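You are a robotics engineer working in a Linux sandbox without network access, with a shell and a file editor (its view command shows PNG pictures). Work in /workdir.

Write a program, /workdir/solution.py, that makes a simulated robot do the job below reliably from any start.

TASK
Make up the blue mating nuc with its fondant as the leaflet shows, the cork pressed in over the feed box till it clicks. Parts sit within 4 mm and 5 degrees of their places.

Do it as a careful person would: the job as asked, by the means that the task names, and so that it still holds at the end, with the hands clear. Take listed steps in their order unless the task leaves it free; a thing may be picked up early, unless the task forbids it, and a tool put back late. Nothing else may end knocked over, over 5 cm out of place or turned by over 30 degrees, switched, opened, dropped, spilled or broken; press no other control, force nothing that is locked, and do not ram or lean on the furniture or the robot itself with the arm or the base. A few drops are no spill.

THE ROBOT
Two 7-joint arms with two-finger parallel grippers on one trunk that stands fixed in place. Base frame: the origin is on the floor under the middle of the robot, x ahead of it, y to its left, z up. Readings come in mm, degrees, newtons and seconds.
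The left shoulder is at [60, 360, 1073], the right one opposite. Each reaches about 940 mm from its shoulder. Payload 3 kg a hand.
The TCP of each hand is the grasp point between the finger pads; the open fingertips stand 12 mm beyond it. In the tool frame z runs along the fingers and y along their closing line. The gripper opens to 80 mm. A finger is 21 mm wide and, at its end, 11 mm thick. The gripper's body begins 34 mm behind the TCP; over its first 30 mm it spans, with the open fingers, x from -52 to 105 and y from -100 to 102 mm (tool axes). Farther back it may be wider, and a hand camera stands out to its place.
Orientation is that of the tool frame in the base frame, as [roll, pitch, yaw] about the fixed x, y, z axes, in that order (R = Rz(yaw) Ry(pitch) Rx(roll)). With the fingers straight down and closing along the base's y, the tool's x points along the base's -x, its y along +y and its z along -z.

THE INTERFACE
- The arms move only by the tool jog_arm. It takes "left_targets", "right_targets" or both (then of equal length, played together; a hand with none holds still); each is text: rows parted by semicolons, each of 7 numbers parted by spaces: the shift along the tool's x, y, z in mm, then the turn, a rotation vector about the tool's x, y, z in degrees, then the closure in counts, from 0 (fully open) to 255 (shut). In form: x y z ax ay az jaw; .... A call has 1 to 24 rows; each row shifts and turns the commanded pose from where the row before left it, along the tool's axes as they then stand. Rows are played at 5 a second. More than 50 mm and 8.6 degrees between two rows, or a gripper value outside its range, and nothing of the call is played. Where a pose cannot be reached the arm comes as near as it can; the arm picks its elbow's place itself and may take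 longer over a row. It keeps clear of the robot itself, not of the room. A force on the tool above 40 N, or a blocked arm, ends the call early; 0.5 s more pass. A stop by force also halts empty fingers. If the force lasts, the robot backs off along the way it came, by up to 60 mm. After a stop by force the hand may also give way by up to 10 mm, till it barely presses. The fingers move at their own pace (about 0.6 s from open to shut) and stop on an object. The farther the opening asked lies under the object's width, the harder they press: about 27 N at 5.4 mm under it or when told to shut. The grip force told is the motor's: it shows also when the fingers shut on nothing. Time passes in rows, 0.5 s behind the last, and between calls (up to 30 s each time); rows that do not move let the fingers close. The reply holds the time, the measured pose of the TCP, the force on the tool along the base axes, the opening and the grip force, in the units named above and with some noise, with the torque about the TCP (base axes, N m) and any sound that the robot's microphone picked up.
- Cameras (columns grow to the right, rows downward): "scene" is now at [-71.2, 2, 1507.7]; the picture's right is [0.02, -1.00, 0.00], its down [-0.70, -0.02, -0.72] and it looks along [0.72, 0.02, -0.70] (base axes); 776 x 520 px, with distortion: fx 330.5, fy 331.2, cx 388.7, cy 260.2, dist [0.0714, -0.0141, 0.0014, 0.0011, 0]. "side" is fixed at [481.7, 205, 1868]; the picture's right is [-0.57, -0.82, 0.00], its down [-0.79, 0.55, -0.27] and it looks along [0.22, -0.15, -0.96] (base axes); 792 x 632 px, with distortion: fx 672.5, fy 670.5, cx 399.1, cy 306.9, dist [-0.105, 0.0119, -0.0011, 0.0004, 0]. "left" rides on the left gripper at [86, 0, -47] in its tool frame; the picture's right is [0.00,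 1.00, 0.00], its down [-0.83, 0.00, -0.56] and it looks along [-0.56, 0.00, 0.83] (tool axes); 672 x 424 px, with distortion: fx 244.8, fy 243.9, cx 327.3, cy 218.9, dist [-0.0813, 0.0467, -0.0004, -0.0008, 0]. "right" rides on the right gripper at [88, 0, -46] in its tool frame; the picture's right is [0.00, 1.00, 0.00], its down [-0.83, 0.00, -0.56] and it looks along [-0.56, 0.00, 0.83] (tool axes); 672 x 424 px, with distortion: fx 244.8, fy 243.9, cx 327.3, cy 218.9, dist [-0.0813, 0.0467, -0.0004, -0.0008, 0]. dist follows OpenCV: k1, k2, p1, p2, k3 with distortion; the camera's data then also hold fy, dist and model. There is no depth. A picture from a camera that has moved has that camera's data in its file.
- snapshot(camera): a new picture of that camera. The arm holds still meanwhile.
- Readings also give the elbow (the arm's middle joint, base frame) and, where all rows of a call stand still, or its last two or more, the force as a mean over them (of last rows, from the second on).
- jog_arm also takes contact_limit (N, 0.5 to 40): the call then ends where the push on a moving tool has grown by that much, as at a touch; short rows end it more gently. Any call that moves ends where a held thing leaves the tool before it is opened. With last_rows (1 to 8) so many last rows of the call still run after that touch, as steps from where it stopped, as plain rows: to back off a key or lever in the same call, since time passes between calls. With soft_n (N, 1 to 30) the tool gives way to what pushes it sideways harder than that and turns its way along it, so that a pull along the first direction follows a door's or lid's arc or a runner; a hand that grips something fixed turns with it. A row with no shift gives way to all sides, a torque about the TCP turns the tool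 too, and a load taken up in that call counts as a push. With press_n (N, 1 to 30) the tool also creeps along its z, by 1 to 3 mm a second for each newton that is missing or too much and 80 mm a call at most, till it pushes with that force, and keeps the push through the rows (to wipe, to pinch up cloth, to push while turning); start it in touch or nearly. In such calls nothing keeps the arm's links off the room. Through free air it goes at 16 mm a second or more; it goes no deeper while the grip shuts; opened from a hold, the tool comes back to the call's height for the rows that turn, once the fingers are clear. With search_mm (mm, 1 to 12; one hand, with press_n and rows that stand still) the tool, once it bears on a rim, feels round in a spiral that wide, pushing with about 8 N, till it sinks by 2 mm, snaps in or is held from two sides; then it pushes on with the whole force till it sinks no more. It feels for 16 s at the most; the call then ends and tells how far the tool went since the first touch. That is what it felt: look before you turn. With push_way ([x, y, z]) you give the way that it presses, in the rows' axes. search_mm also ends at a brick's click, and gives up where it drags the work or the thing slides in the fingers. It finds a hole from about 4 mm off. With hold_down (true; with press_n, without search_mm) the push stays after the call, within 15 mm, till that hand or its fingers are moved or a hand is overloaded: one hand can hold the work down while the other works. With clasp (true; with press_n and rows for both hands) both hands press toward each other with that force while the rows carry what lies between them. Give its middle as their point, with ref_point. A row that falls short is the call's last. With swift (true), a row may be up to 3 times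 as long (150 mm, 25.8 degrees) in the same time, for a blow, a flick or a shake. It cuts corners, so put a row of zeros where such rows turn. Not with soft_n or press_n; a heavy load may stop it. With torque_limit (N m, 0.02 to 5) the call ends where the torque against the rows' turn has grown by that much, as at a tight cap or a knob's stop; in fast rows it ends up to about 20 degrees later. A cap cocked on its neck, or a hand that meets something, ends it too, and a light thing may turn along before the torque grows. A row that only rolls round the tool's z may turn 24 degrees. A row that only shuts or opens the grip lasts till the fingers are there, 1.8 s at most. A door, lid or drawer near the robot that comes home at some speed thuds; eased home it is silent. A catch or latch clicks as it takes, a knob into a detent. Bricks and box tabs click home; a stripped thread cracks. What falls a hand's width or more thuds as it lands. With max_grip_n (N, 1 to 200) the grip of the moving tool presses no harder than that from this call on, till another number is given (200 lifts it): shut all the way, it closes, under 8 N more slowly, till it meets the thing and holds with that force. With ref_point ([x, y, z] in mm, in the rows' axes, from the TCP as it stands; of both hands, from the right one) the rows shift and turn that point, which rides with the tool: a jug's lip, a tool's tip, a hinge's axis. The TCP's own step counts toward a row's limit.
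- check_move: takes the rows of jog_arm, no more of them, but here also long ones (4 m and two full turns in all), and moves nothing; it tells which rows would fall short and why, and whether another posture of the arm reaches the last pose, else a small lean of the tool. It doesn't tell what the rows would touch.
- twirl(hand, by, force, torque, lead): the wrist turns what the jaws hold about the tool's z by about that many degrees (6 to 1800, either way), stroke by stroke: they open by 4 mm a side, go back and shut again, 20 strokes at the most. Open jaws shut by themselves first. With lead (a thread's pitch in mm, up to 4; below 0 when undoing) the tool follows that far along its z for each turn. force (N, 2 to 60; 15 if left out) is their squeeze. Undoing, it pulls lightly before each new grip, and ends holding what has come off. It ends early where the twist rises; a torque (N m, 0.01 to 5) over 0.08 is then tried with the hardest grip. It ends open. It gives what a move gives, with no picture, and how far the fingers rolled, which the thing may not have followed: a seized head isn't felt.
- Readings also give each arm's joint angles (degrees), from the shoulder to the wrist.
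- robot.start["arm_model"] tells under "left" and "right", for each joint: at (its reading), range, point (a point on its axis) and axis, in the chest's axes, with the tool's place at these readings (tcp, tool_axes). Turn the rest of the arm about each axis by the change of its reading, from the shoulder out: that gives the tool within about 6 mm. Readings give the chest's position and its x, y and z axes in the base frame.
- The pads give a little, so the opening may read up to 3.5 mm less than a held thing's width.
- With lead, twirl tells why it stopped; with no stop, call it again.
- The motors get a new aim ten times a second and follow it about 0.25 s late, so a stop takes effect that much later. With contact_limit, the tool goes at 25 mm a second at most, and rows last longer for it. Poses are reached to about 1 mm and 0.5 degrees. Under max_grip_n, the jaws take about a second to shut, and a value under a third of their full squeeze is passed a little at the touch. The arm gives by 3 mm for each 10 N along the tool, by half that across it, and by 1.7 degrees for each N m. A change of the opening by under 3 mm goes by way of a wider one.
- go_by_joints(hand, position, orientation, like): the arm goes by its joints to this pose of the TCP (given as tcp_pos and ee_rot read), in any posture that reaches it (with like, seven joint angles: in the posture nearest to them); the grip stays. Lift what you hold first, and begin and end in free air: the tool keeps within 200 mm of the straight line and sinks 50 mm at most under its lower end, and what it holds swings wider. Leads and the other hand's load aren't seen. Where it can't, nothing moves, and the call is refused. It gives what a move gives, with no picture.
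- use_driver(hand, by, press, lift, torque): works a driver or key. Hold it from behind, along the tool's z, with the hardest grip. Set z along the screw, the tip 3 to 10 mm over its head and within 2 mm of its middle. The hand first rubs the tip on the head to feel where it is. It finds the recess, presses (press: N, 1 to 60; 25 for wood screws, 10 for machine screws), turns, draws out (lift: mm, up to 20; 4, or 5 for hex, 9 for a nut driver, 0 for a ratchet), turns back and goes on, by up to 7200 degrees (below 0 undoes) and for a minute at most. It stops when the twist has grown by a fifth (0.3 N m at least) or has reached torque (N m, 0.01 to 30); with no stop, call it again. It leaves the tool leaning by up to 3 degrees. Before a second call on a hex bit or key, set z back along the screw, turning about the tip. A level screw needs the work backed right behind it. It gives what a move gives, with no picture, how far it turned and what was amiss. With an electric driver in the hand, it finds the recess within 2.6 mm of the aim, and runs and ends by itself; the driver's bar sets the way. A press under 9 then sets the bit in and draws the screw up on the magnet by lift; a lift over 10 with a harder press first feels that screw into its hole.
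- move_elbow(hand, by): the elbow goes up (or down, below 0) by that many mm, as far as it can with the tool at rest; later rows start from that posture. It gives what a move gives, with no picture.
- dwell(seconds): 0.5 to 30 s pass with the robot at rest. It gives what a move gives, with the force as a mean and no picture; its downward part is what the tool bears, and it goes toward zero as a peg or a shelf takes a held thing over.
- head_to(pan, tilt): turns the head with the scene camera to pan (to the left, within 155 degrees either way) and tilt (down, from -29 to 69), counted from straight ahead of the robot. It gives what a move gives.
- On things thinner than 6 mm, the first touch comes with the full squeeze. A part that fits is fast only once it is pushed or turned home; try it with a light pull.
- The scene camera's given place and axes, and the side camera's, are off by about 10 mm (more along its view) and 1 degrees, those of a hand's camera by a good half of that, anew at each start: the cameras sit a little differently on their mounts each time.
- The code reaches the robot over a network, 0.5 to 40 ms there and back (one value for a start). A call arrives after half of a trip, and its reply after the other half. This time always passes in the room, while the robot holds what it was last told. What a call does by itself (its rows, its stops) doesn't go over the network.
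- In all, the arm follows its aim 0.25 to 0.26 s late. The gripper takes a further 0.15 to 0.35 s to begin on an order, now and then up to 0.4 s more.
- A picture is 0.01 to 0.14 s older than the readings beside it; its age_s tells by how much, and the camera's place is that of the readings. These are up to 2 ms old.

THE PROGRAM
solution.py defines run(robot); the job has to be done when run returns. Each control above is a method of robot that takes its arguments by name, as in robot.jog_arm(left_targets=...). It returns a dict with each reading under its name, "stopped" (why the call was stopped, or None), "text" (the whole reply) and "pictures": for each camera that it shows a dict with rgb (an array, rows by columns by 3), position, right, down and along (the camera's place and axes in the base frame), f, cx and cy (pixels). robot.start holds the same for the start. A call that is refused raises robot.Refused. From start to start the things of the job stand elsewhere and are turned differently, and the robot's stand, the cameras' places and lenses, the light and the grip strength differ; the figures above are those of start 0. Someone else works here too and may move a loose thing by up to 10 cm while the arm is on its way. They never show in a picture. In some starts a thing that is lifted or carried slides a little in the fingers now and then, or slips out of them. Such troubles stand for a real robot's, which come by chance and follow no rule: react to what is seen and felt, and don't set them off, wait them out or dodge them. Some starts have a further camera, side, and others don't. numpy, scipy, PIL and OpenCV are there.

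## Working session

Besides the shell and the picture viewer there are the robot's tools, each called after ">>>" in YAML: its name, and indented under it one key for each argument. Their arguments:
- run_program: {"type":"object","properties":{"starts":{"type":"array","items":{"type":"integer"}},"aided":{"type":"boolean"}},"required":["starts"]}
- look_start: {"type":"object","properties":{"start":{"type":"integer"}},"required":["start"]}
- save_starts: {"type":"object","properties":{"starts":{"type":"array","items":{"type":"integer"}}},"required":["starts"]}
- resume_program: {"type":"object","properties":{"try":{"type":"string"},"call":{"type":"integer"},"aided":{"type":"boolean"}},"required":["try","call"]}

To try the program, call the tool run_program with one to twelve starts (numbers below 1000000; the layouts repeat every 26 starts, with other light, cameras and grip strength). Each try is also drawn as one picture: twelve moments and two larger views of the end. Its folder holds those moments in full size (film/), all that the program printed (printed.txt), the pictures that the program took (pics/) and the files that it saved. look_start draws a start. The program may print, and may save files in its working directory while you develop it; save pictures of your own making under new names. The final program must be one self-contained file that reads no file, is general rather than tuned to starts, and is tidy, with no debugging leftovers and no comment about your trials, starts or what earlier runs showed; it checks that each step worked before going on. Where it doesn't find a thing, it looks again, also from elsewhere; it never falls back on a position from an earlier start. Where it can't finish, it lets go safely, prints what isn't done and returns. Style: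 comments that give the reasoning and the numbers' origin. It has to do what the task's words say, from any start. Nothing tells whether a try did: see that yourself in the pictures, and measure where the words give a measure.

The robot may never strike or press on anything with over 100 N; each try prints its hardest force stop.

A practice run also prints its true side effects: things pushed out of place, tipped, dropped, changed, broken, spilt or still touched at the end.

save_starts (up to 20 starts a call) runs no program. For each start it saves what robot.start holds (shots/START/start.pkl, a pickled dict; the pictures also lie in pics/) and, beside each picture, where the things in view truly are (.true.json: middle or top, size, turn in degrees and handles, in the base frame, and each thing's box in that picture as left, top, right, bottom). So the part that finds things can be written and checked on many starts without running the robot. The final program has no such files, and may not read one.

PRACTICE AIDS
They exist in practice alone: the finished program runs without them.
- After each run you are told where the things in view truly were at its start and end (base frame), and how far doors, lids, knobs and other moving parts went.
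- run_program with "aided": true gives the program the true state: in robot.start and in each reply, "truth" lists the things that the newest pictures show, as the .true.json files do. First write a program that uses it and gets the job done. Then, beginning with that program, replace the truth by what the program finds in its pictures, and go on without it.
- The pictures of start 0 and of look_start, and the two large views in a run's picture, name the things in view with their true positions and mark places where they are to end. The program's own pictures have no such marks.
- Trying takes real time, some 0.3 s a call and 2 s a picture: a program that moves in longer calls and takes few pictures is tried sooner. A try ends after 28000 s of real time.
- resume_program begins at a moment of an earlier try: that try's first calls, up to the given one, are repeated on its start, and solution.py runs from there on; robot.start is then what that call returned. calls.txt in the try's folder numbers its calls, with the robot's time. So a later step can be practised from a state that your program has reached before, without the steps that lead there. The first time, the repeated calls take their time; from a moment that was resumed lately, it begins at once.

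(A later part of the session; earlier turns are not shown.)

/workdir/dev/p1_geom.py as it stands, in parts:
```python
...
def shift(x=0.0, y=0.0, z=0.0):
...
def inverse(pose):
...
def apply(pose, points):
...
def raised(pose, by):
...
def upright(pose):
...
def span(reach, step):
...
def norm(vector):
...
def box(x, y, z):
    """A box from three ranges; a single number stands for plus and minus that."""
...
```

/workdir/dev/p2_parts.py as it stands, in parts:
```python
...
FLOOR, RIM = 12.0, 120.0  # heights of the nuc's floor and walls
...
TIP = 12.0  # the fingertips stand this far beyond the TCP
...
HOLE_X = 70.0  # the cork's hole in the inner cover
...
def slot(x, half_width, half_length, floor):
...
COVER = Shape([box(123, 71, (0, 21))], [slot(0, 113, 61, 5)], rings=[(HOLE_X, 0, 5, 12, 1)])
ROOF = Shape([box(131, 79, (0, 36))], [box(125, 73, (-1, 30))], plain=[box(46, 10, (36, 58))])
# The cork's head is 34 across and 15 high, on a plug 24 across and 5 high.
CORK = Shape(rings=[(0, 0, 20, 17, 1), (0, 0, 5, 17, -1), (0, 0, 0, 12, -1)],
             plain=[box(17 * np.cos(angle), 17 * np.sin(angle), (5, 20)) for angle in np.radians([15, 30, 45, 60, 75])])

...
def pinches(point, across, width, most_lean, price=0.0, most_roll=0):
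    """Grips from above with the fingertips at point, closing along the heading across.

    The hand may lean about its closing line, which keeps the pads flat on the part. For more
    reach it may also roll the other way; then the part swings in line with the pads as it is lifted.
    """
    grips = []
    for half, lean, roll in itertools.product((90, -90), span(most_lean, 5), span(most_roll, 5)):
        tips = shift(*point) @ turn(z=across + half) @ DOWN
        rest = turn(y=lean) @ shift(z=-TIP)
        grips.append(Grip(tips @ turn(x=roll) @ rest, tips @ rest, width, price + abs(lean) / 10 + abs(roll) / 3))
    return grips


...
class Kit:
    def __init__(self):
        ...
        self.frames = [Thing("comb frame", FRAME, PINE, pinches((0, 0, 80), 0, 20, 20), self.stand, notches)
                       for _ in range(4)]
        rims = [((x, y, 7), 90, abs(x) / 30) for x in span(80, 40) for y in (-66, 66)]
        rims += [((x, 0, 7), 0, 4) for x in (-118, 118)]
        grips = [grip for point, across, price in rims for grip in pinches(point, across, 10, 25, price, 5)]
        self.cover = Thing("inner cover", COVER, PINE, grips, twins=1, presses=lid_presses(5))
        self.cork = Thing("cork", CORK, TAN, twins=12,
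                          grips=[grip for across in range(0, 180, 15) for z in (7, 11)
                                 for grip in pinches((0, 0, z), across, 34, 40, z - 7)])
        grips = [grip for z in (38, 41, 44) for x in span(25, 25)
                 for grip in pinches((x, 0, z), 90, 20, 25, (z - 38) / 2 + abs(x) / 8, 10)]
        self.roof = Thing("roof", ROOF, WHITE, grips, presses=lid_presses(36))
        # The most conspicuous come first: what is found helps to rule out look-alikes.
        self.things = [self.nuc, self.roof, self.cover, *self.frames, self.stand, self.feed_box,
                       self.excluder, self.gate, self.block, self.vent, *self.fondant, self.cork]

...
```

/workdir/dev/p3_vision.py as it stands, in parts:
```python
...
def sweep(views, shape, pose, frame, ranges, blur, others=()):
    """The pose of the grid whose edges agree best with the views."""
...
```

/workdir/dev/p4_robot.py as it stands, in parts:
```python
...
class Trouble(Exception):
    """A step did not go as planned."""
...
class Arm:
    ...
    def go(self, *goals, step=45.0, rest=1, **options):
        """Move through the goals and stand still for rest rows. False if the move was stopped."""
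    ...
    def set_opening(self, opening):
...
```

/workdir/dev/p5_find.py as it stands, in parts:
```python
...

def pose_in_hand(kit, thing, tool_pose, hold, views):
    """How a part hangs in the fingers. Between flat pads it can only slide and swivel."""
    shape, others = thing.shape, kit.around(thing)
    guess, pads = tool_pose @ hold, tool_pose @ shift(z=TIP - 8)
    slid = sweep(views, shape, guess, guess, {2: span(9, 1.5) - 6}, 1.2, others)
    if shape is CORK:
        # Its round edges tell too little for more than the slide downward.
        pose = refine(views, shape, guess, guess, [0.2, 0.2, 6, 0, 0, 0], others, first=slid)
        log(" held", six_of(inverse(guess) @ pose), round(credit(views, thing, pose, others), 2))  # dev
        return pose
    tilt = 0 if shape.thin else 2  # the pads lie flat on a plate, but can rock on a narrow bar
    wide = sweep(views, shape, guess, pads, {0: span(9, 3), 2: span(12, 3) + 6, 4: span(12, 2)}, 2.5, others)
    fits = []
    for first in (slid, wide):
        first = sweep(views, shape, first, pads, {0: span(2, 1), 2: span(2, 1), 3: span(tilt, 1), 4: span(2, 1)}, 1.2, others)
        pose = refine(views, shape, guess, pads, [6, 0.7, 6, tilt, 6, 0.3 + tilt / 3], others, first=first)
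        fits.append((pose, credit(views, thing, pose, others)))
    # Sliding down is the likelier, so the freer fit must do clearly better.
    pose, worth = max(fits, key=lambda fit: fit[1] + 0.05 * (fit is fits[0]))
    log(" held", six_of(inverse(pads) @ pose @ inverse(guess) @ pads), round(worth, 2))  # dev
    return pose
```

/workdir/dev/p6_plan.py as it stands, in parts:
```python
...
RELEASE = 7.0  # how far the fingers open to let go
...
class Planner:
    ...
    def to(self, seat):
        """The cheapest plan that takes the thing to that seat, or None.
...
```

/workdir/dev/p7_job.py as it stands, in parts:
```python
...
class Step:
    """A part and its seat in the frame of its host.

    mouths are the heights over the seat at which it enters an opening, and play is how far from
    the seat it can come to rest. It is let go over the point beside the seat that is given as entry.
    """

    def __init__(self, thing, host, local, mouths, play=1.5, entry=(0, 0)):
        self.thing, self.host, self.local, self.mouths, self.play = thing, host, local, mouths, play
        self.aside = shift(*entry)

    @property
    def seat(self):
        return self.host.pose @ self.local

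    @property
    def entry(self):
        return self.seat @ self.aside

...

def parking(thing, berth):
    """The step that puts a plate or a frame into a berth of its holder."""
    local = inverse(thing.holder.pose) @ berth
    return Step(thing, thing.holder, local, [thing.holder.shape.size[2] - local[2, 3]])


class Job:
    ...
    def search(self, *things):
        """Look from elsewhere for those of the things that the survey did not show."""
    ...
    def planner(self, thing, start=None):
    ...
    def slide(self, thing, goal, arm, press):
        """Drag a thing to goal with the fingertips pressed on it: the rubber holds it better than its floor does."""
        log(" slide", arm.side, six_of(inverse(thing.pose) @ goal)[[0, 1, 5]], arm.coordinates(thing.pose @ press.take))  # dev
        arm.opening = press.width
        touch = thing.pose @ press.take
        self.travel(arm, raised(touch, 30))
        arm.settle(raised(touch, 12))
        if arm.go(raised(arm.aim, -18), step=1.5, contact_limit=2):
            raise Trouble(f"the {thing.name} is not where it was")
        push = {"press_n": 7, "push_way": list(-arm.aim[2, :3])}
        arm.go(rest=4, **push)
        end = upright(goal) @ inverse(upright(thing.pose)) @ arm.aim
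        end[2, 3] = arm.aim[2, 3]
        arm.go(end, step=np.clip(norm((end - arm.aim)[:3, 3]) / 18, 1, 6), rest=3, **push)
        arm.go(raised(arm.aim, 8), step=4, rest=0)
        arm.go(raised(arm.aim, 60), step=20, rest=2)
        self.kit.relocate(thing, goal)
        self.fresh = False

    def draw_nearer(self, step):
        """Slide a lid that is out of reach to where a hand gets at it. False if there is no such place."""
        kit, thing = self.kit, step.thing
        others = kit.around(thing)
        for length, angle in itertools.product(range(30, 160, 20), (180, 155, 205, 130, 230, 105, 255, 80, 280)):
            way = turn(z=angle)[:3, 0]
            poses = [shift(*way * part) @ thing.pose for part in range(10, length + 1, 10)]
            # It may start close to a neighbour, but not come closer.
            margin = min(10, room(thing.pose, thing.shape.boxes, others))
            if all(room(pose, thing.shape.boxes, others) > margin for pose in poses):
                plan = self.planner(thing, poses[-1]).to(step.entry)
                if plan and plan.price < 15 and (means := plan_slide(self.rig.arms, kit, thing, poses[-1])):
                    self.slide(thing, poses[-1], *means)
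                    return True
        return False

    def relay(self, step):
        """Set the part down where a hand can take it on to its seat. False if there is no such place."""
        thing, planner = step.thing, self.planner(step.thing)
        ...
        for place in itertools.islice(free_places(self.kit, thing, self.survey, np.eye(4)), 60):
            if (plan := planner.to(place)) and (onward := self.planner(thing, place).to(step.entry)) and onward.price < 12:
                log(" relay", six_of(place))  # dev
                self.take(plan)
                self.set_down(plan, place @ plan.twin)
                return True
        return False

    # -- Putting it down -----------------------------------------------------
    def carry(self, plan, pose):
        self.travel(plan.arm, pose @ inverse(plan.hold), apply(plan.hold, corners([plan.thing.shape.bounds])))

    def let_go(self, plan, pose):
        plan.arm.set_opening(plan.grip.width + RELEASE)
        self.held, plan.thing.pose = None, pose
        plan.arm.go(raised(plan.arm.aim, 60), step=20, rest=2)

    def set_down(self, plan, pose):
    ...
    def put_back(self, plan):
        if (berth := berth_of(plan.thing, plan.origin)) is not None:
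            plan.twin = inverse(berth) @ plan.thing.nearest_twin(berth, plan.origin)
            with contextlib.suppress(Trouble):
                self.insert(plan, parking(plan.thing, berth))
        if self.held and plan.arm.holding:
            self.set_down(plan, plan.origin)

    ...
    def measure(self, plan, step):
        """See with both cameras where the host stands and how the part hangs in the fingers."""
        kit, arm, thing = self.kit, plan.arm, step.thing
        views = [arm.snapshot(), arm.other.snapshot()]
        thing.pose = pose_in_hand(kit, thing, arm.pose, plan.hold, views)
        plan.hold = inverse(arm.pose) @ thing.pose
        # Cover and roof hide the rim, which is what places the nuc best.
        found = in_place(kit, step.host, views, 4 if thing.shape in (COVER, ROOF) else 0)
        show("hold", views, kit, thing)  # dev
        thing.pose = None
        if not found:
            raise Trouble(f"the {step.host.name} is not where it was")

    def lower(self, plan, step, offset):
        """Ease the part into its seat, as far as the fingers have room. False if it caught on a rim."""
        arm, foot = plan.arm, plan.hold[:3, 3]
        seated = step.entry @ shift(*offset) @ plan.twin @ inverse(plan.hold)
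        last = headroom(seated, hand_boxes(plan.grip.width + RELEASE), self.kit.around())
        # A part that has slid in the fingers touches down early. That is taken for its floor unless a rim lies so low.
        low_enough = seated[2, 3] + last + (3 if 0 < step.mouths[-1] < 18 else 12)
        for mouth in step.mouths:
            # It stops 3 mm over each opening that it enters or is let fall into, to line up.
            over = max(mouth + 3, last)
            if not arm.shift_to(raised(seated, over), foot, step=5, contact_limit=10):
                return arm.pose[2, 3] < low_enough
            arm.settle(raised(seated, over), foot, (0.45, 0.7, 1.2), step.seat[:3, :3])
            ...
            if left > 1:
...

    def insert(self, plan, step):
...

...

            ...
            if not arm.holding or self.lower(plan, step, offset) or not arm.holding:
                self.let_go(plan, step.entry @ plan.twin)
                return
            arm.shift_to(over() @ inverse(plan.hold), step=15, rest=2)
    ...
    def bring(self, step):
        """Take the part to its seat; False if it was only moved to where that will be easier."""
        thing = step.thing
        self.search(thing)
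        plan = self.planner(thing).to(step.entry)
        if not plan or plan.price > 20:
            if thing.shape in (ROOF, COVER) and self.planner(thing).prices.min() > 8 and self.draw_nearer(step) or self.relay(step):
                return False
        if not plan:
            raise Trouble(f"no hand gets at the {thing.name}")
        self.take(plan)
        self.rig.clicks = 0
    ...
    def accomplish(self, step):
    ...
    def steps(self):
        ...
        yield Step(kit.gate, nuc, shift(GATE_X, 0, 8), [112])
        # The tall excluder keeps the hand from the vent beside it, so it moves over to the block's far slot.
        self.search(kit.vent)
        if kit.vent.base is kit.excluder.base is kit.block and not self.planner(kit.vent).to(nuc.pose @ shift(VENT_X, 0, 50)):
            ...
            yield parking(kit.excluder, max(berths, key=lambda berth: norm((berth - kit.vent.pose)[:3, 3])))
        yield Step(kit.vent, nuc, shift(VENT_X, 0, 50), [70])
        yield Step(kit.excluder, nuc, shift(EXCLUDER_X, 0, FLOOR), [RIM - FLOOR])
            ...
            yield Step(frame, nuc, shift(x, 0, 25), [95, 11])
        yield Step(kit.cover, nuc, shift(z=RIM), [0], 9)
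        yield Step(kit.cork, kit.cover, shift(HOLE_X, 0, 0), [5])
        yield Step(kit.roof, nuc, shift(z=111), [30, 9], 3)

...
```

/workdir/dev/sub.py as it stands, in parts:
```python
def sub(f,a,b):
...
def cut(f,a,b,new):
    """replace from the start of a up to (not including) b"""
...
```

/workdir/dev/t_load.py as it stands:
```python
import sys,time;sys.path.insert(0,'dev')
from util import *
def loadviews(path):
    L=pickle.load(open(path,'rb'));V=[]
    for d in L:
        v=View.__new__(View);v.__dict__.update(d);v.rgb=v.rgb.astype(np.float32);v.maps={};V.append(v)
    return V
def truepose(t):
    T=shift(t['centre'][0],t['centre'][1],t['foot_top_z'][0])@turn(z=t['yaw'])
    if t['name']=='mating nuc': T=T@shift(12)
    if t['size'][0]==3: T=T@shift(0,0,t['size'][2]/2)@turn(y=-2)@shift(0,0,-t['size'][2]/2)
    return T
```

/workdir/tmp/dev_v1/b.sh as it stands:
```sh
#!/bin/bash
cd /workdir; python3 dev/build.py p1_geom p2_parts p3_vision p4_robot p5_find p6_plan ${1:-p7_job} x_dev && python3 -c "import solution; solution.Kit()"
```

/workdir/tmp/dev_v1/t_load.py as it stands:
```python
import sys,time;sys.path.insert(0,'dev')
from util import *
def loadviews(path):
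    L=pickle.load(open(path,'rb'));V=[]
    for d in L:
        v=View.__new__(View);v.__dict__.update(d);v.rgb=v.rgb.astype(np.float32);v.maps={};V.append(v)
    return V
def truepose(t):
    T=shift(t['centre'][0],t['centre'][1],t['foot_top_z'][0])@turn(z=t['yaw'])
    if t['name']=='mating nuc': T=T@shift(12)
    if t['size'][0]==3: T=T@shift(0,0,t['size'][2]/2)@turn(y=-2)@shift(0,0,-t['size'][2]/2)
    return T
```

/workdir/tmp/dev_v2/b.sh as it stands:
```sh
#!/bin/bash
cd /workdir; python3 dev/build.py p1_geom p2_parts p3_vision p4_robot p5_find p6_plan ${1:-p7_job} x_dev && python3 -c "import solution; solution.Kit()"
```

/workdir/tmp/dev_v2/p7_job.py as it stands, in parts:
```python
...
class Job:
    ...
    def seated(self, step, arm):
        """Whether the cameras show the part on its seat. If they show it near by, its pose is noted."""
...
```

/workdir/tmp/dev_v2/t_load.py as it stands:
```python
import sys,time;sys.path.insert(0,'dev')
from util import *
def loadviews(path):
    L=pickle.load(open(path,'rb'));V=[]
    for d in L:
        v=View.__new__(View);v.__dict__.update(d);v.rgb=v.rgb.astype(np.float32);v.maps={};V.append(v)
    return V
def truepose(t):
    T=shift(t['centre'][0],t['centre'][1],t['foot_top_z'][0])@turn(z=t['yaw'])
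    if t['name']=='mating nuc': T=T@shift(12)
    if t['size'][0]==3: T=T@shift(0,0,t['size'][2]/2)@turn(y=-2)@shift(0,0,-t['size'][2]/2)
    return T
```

```bash
cd /workdir; export OMP_NUM_THREADS=1; cat > tmp/e.py <<'E'
exec(open('/workdir/dev/sub.py').read())
sub('p2_parts','head is 34 across','head is 33 across')
sub('p2_parts','''(0, 0, 20, 17, 1), (0, 0, 5, 17, -1)''','''(0, 0, 20, 16.5, 1), (0, 0, 5, 16.5, -1)''')
sub('p2_parts','''box(17 * np.cos(angle), 17 * np.sin(angle), (5, 20))''','''box(16.5 * np.cos(angle), 16.5 * np.sin(angle), (5, 20))''')
sub('p2_parts','across, 34, 40, z - 7)','across, 33, 40, z - 7)')
sub('p2_parts','abs(lean) / 10 + abs(roll) / 3','abs(lean) / 10 + roll ** 2 / 12')
sub('p5_find','''    tilt = 0 if shape.thin else 2  # the pads lie flat on a plate, but can rock on a narrow bar
''','''    # The pads lie flat on a plate while they hold 12 mm of it; on less, or on a narrow bar, they can rock.
    depth = shape.size[2] - apply(inverse(slid) @ tool_pose, [0, 0, TIP])[2]
    tilt = 0 if shape.thin and depth > 12 else 2
''')
sub('p5_find','''slid = sweep(views, shape, guess, guess, {2: span(9, 1.5) - 6}, 1.2, others)''','''slid = sweep(views, shape, guess, guess, {2: span(10.5, 1.5) - 7.5}, 1.2, others)''')
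sub('p5_find','''def pose_in_hand(kit, thing, tool_pose, hold, views):''','''def pose_in_hand(kit, thing, tool_pose, grip, views):''')
sub('p5_find','''guess, pads = tool_pose @ hold,''','''guess, pads = tool_pose @ inverse(grip.hold),''')
sub('p7_job','''pose_in_hand(kit, thing, arm.pose, plan.hold, views)''','''pose_in_hand(kit, thing, arm.pose, plan.grip, views)''')
sub('p7_job','''    the seat it can come to rest. It is let go over the point beside the seat that is given as entry.
    """

    def __init__(self, thing, host, local, mouths, play=1.5, entry=(0, 0)):
        self.thing, self.host, self.local, self.mouths, self.play = thing, host, local, mouths, play
        self.aside = shift(*entry)
''','''    the seat it can come to rest. It is let go over the point beside the seat that is given as entry,
    and the opened fingers leave by way of parting; both are in the axes of the seat.
    """

    def __init__(self, thing, host, local, mouths, play=1.5, entry=(0, 0), parting=(0, 0)):
        self.thing, self.host, self.local, self.mouths, self.play = thing, host, local, mouths, play
        self.aside, self.parting = shift(*entry), np.array(parting)
''')
sub('p7_job','''def parking(thing, berth):
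    """The step that puts a plate or a frame into a berth of its holder."""
    local = inverse(thing.holder.pose) @ berth
    return Step(thing, thing.holder, local, [thing.holder.shape.size[2] - local[2, 3]])
''','''def parking(thing, local, **details):
    """The step that puts a plate or a frame into one of its berths."""
    return Step(thing, thing.holder, local, [thing.holder.shape.size[2] - local[2, 3]], **details)
''')
sub('p7_job','''self.insert(plan, parking(plan.thing, berth))''','''self.insert(plan, parking(plan.thing, inverse(plan.thing.holder.pose) @ berth))''')
sub('p7_job','''    def let_go(self, plan, pose):
        plan.arm.set_opening(plan.grip.width + RELEASE)
        self.held, plan.thing.pose = None, pose
        plan.arm.go(raised(plan.arm.aim, 60), step=20, rest=2)
''','''    def let_go(self, plan, pose, parting=(0, 0, 0)):
        arm = plan.arm
        arm.set_opening(plan.grip.width + RELEASE)
        self.held, plan.thing.pose = None, pose
        if any(parting):
            arm.go(shift(*parting) @ arm.aim, step=2, rest=3)
        arm.go(raised(arm.aim, 60), step=20, rest=2)
''')
sub('p7_job','''self.let_go(plan, step.entry @ plan.twin)
''','''self.let_go(plan, step.entry @ plan.twin, step.seat[:3, :2] @ step.parting)
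''')
sub('p7_job','''        # A part that has slid in the fingers touches down early. That is taken for its floor unless a rim lies so low.
        low_enough = seated[2, 3] + last + (3 if 0 < step.mouths[-1] < 18 else 12)
''','''        # A part that has slid in the fingers touches down early. Well under the last rim, that is taken for its floor.
        low_enough = seated[2, 3] + last + (np.clip(step.mouths[-1] - 4, 3, 12) if step.mouths[-1] else 12)
''')
sub('p7_job','''        push = {"press_n": 7, "push_way": list(-arm.aim[2, :3])}
        arm.go(rest=4, **push)
        end = upright(goal) @ inverse(upright(thing.pose)) @ arm.aim
        end[2, 3] = arm.aim[2, 3]
        arm.go(end, step=np.clip(norm((end - arm.aim)[:3, 3]) / 18, 1, 6), rest=3, **push)
''','''        # The bench holds nearly as well as the rubber, which creeps there unless it presses hard and moves briskly.
        force, pace = (7, 1.3) if thing.placed else (14, 12)
        push = {"press_n": force, "push_way": list(-arm.aim[2, :3])}
        arm.go(rest=4, **push)
        end = upright(goal) @ inverse(upright(thing.pose)) @ arm.aim
        end[2, 3] = arm.aim[2, 3]
        arm.go(end, step=pace, rest=3, **push)
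''')
sub('p7_job','''    def draw_nearer(self, step):
        """Slide a lid that is out of reach to where a hand gets at it. False if there is no such place."""
''','''    def draw_nearer(self, step, price):
        """Slide a lid that is hard to reach to where a hand takes it for under that price. False if there is no such place."""
''')
sub('p7_job','''if plan and plan.price < 15 and (means''','''if plan and plan.price < price and (means''')
sub('p7_job','''    # -- Putting it down ---''','''    def free_vent(self):
        """The tall excluder keeps the hand from the vent beside it, so it moves over to the block's far slot.

        There its top has 7 mm of play, and the hand needs that too: the parting finger tips it outward.
        """
        kit = self.kit
        far = max(kit.excluder.berths, key=lambda berth: norm((kit.block.pose @ berth - kit.vent.pose)[:3, 3]))
        self.accomplish(parking(kit.excluder, far, parting=(np.sign(far[0, 3]) * 8, 0)))

    # -- Putting it down ---''')
sub('p7_job','''        thing = step.thing
        self.search(thing)
        plan = self.planner(thing).to(step.entry)
        if not plan or plan.price > 20:
            if thing.shape in (ROOF, COVER) and self.planner(thing).prices.min() > 8 and self.draw_nearer(step) or self.relay(step):
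                return False
        if not plan:
            raise Trouble(f"no hand gets at the {thing.name}")
''','''        kit, thing = self.kit, step.thing
        self.search(thing)
        plan = self.planner(thing).to(step.entry)
        if not plan and thing is kit.vent and thing.base is kit.excluder.base is kit.block:
            self.free_vent()
            plan = self.planner(thing).to(step.entry)
        price = plan.price if plan else np.inf
        if price > 13 and thing.shape in (ROOF, COVER) and self.planner(thing).prices.min() > 8:
            if self.draw_nearer(step, 9) or self.draw_nearer(step, price - 4):
                return False
        if price > 20 and self.relay(step):
            return False
        if not plan:
            self.shunned.clear()  # they deserve another try if there is nothing else
            raise Trouble(f"no hand gets at the {thing.name}")
''')
cut('p7_job','''        # The tall excluder keeps the hand from the vent beside it, so it moves over to the block's far slot.
        self.search(kit.vent)''','''        yield Step(kit.vent,''','')
sub('p7_job','''        yield Step(kit.cover, nuc, shift(z=RIM), [0], 9)
        yield Step(kit.cork, kit.cover, shift(HOLE_X, 0, 0), [5])
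''','''        cover = Step(kit.cover, nuc, shift(z=RIM), [0], 9)
        yield cover
        yield Step(kit.cork, kit.cover, shift(HOLE_X, 0, 0), [5])
        yield cover  # nothing but friction holds it while the cork is pressed
''')
E
cat dev/sub.py; python3 tmp/e.py; sed -n '/def steps/,/def build/p' dev/p7_job.py; dev/b.sh
```

```text
def sub(f,a,b):
    f='/workdir/dev/'+f+'.py'
    s=open(f).read(); assert s.count(a)==1,(f,a,s.count(a)); open(f,'w').write(s.replace(a,b))
def cut(f,a,b,new):
    """replace from the start of a up to (not including) b"""
    f='/workdir/dev/'+f+'.py'
    s=open(f).read(); assert s.count(a)==1,(f,a,s.count(a)); i=s.index(a); j=s.index(b,i+1) if b else len(s); open(f,'w').write(s[:i]+new+s[j:])
    def steps(self):
        """The leaflet's steps in their order."""
        kit, nuc = self.kit, self.kit.nuc
        yield Step(kit.gate, nuc, shift(GATE_X, 0, 8), [112])
        yield Step(kit.vent, nuc, shift(VENT_X, 0, 50), [70])
        yield Step(kit.excluder, nuc, shift(EXCLUDER_X, 0, FLOOR), [RIM - FLOOR])
        yield Step(kit.feed_box, nuc, shift(FEED_X, 0, FLOOR), [RIM - FLOOR])
        # Only in the middle of the feed box can the fingers follow a block down. The second has
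        # to fall the last 35 mm beside the first and may jostle it, so that is looked at again.
        first = Step(kit.fondant[0], nuc, shift(FEED_X, 23.5, 16), [RIM - 16], 9, (0, -23.5))
        yield first
        yield Step(kit.fondant[1], nuc, shift(FEED_X, -23.5, 16), [RIM - 16], 9, (0, -1))
        yield first
        for frame, x in zip(kit.frames, FRAME_XS[::-1]):
            yield Step(frame, nuc, shift(x, 0, 25), [95, 11])
        cover = Step(kit.cover, nuc, shift(z=RIM), [0], 9)
        yield cover
        yield Step(kit.cork, kit.cover, shift(HOLE_X, 0, 0), [5])
        yield cover  # nothing but friction holds it while the cork is pressed
        yield Step(kit.roof, nuc, shift(z=111), [30, 9], 3)

    def build(self):
```

```bash
cd /workdir; export OMP_NUM_THREADS=1; ls shots | head -40 | tr '\n' ' '; LAST=1 python3 dev/t_plan.py $(seq 0 25) | cut -c1-120
```

```text
0 1 10 11 12 13 14 15 16 17 18 19 2 20 21 22 23 24 25 3 4 5 6 7 8 9 0 0s inne R0,0/1[ 0 66  7] roof L0,5/7[ 0  0 41]
1 0s inne R0,-5/3[  0 -66   7] roof L-5,5/7[ 0  0 41]
2 0s inne R0,0/0[  0 -66   7] roof L0,0/3[ 0  0 38]
3 0s inne R0,0/2[-40  66   7] roof L-5,0/2[ 0  0 38]
4 0s inne R-5,5/12[ 0 66  7] roof L10,5/11[ 0  0 44]
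5 0s inne R0,0/0[  0 -66   7] roof L-10,0/7[ 0  0 41]
6 0s inne R0,0/1[ 0 66  7] ROOF!!!
7 0s inne R0,0/0[  0 -66   7] roof L0,5/6[ 0  0 41]
8 0s inne R0,0/4[-118    0    7] roof L-20,0/7[ 0  0 41]
9 0s inne R0,0/0[  0 -66   7] roof L0,0/4[ 0  0 38]
10 0s inne R0,0/0[  0 -66   7] roof L0,0/4[ 0  0 38]
11 0s inne R0,0/4[-118    0    7] roof L-5,0/4[ 0  0 38]
12 0s inne R-5,0/2[  0 -66   7] roof L0,5/7[ 0  0 41]
13 0s inne R0,0/0[  0 -66   7] roof L0,5/6[ 0  0 41]
14 0s inne R0,0/0[  0 -66   7] roof L5,0/4[ 0  0 38]
15 0s inne R0,0/0[  0 -66   7] roof L0,0/3[ 0  0 38]
16 0s inne R0,0/0[  0 -66   7] roof L0,0/4[ 0  0 38]
17 0s inne R0,0/0[  0 -66   7] roof L0,0/2[ 0  0 38]
18 0s inne R0,0/0[  0 -66   7] roof L0,0/5[ 0  0 38]
19 0s inne R0,0/0[  0 -66   7] roof L-5,0/5[ 0  0 38]
20 0s inne R0,0/0[  0 -66   7] roof L0,0/5[ 0  0 38]
21 0s inne R0,0/0[  0 -66   7] roof L0,0/5[ 0  0 38]
22 0s inne R-5,0/5[40 66  7] ROOF!!!
23 0s inne R0,0/1[ 0 66  7] roof L-5,0/6[ 0  0 38]
24 0s INNER COVER!!! roof L0,5/8[ 0  0 41]
25 0s inne R0,0/0[  0 -66   7] roof L0,0/0[ 0  0 38]
```

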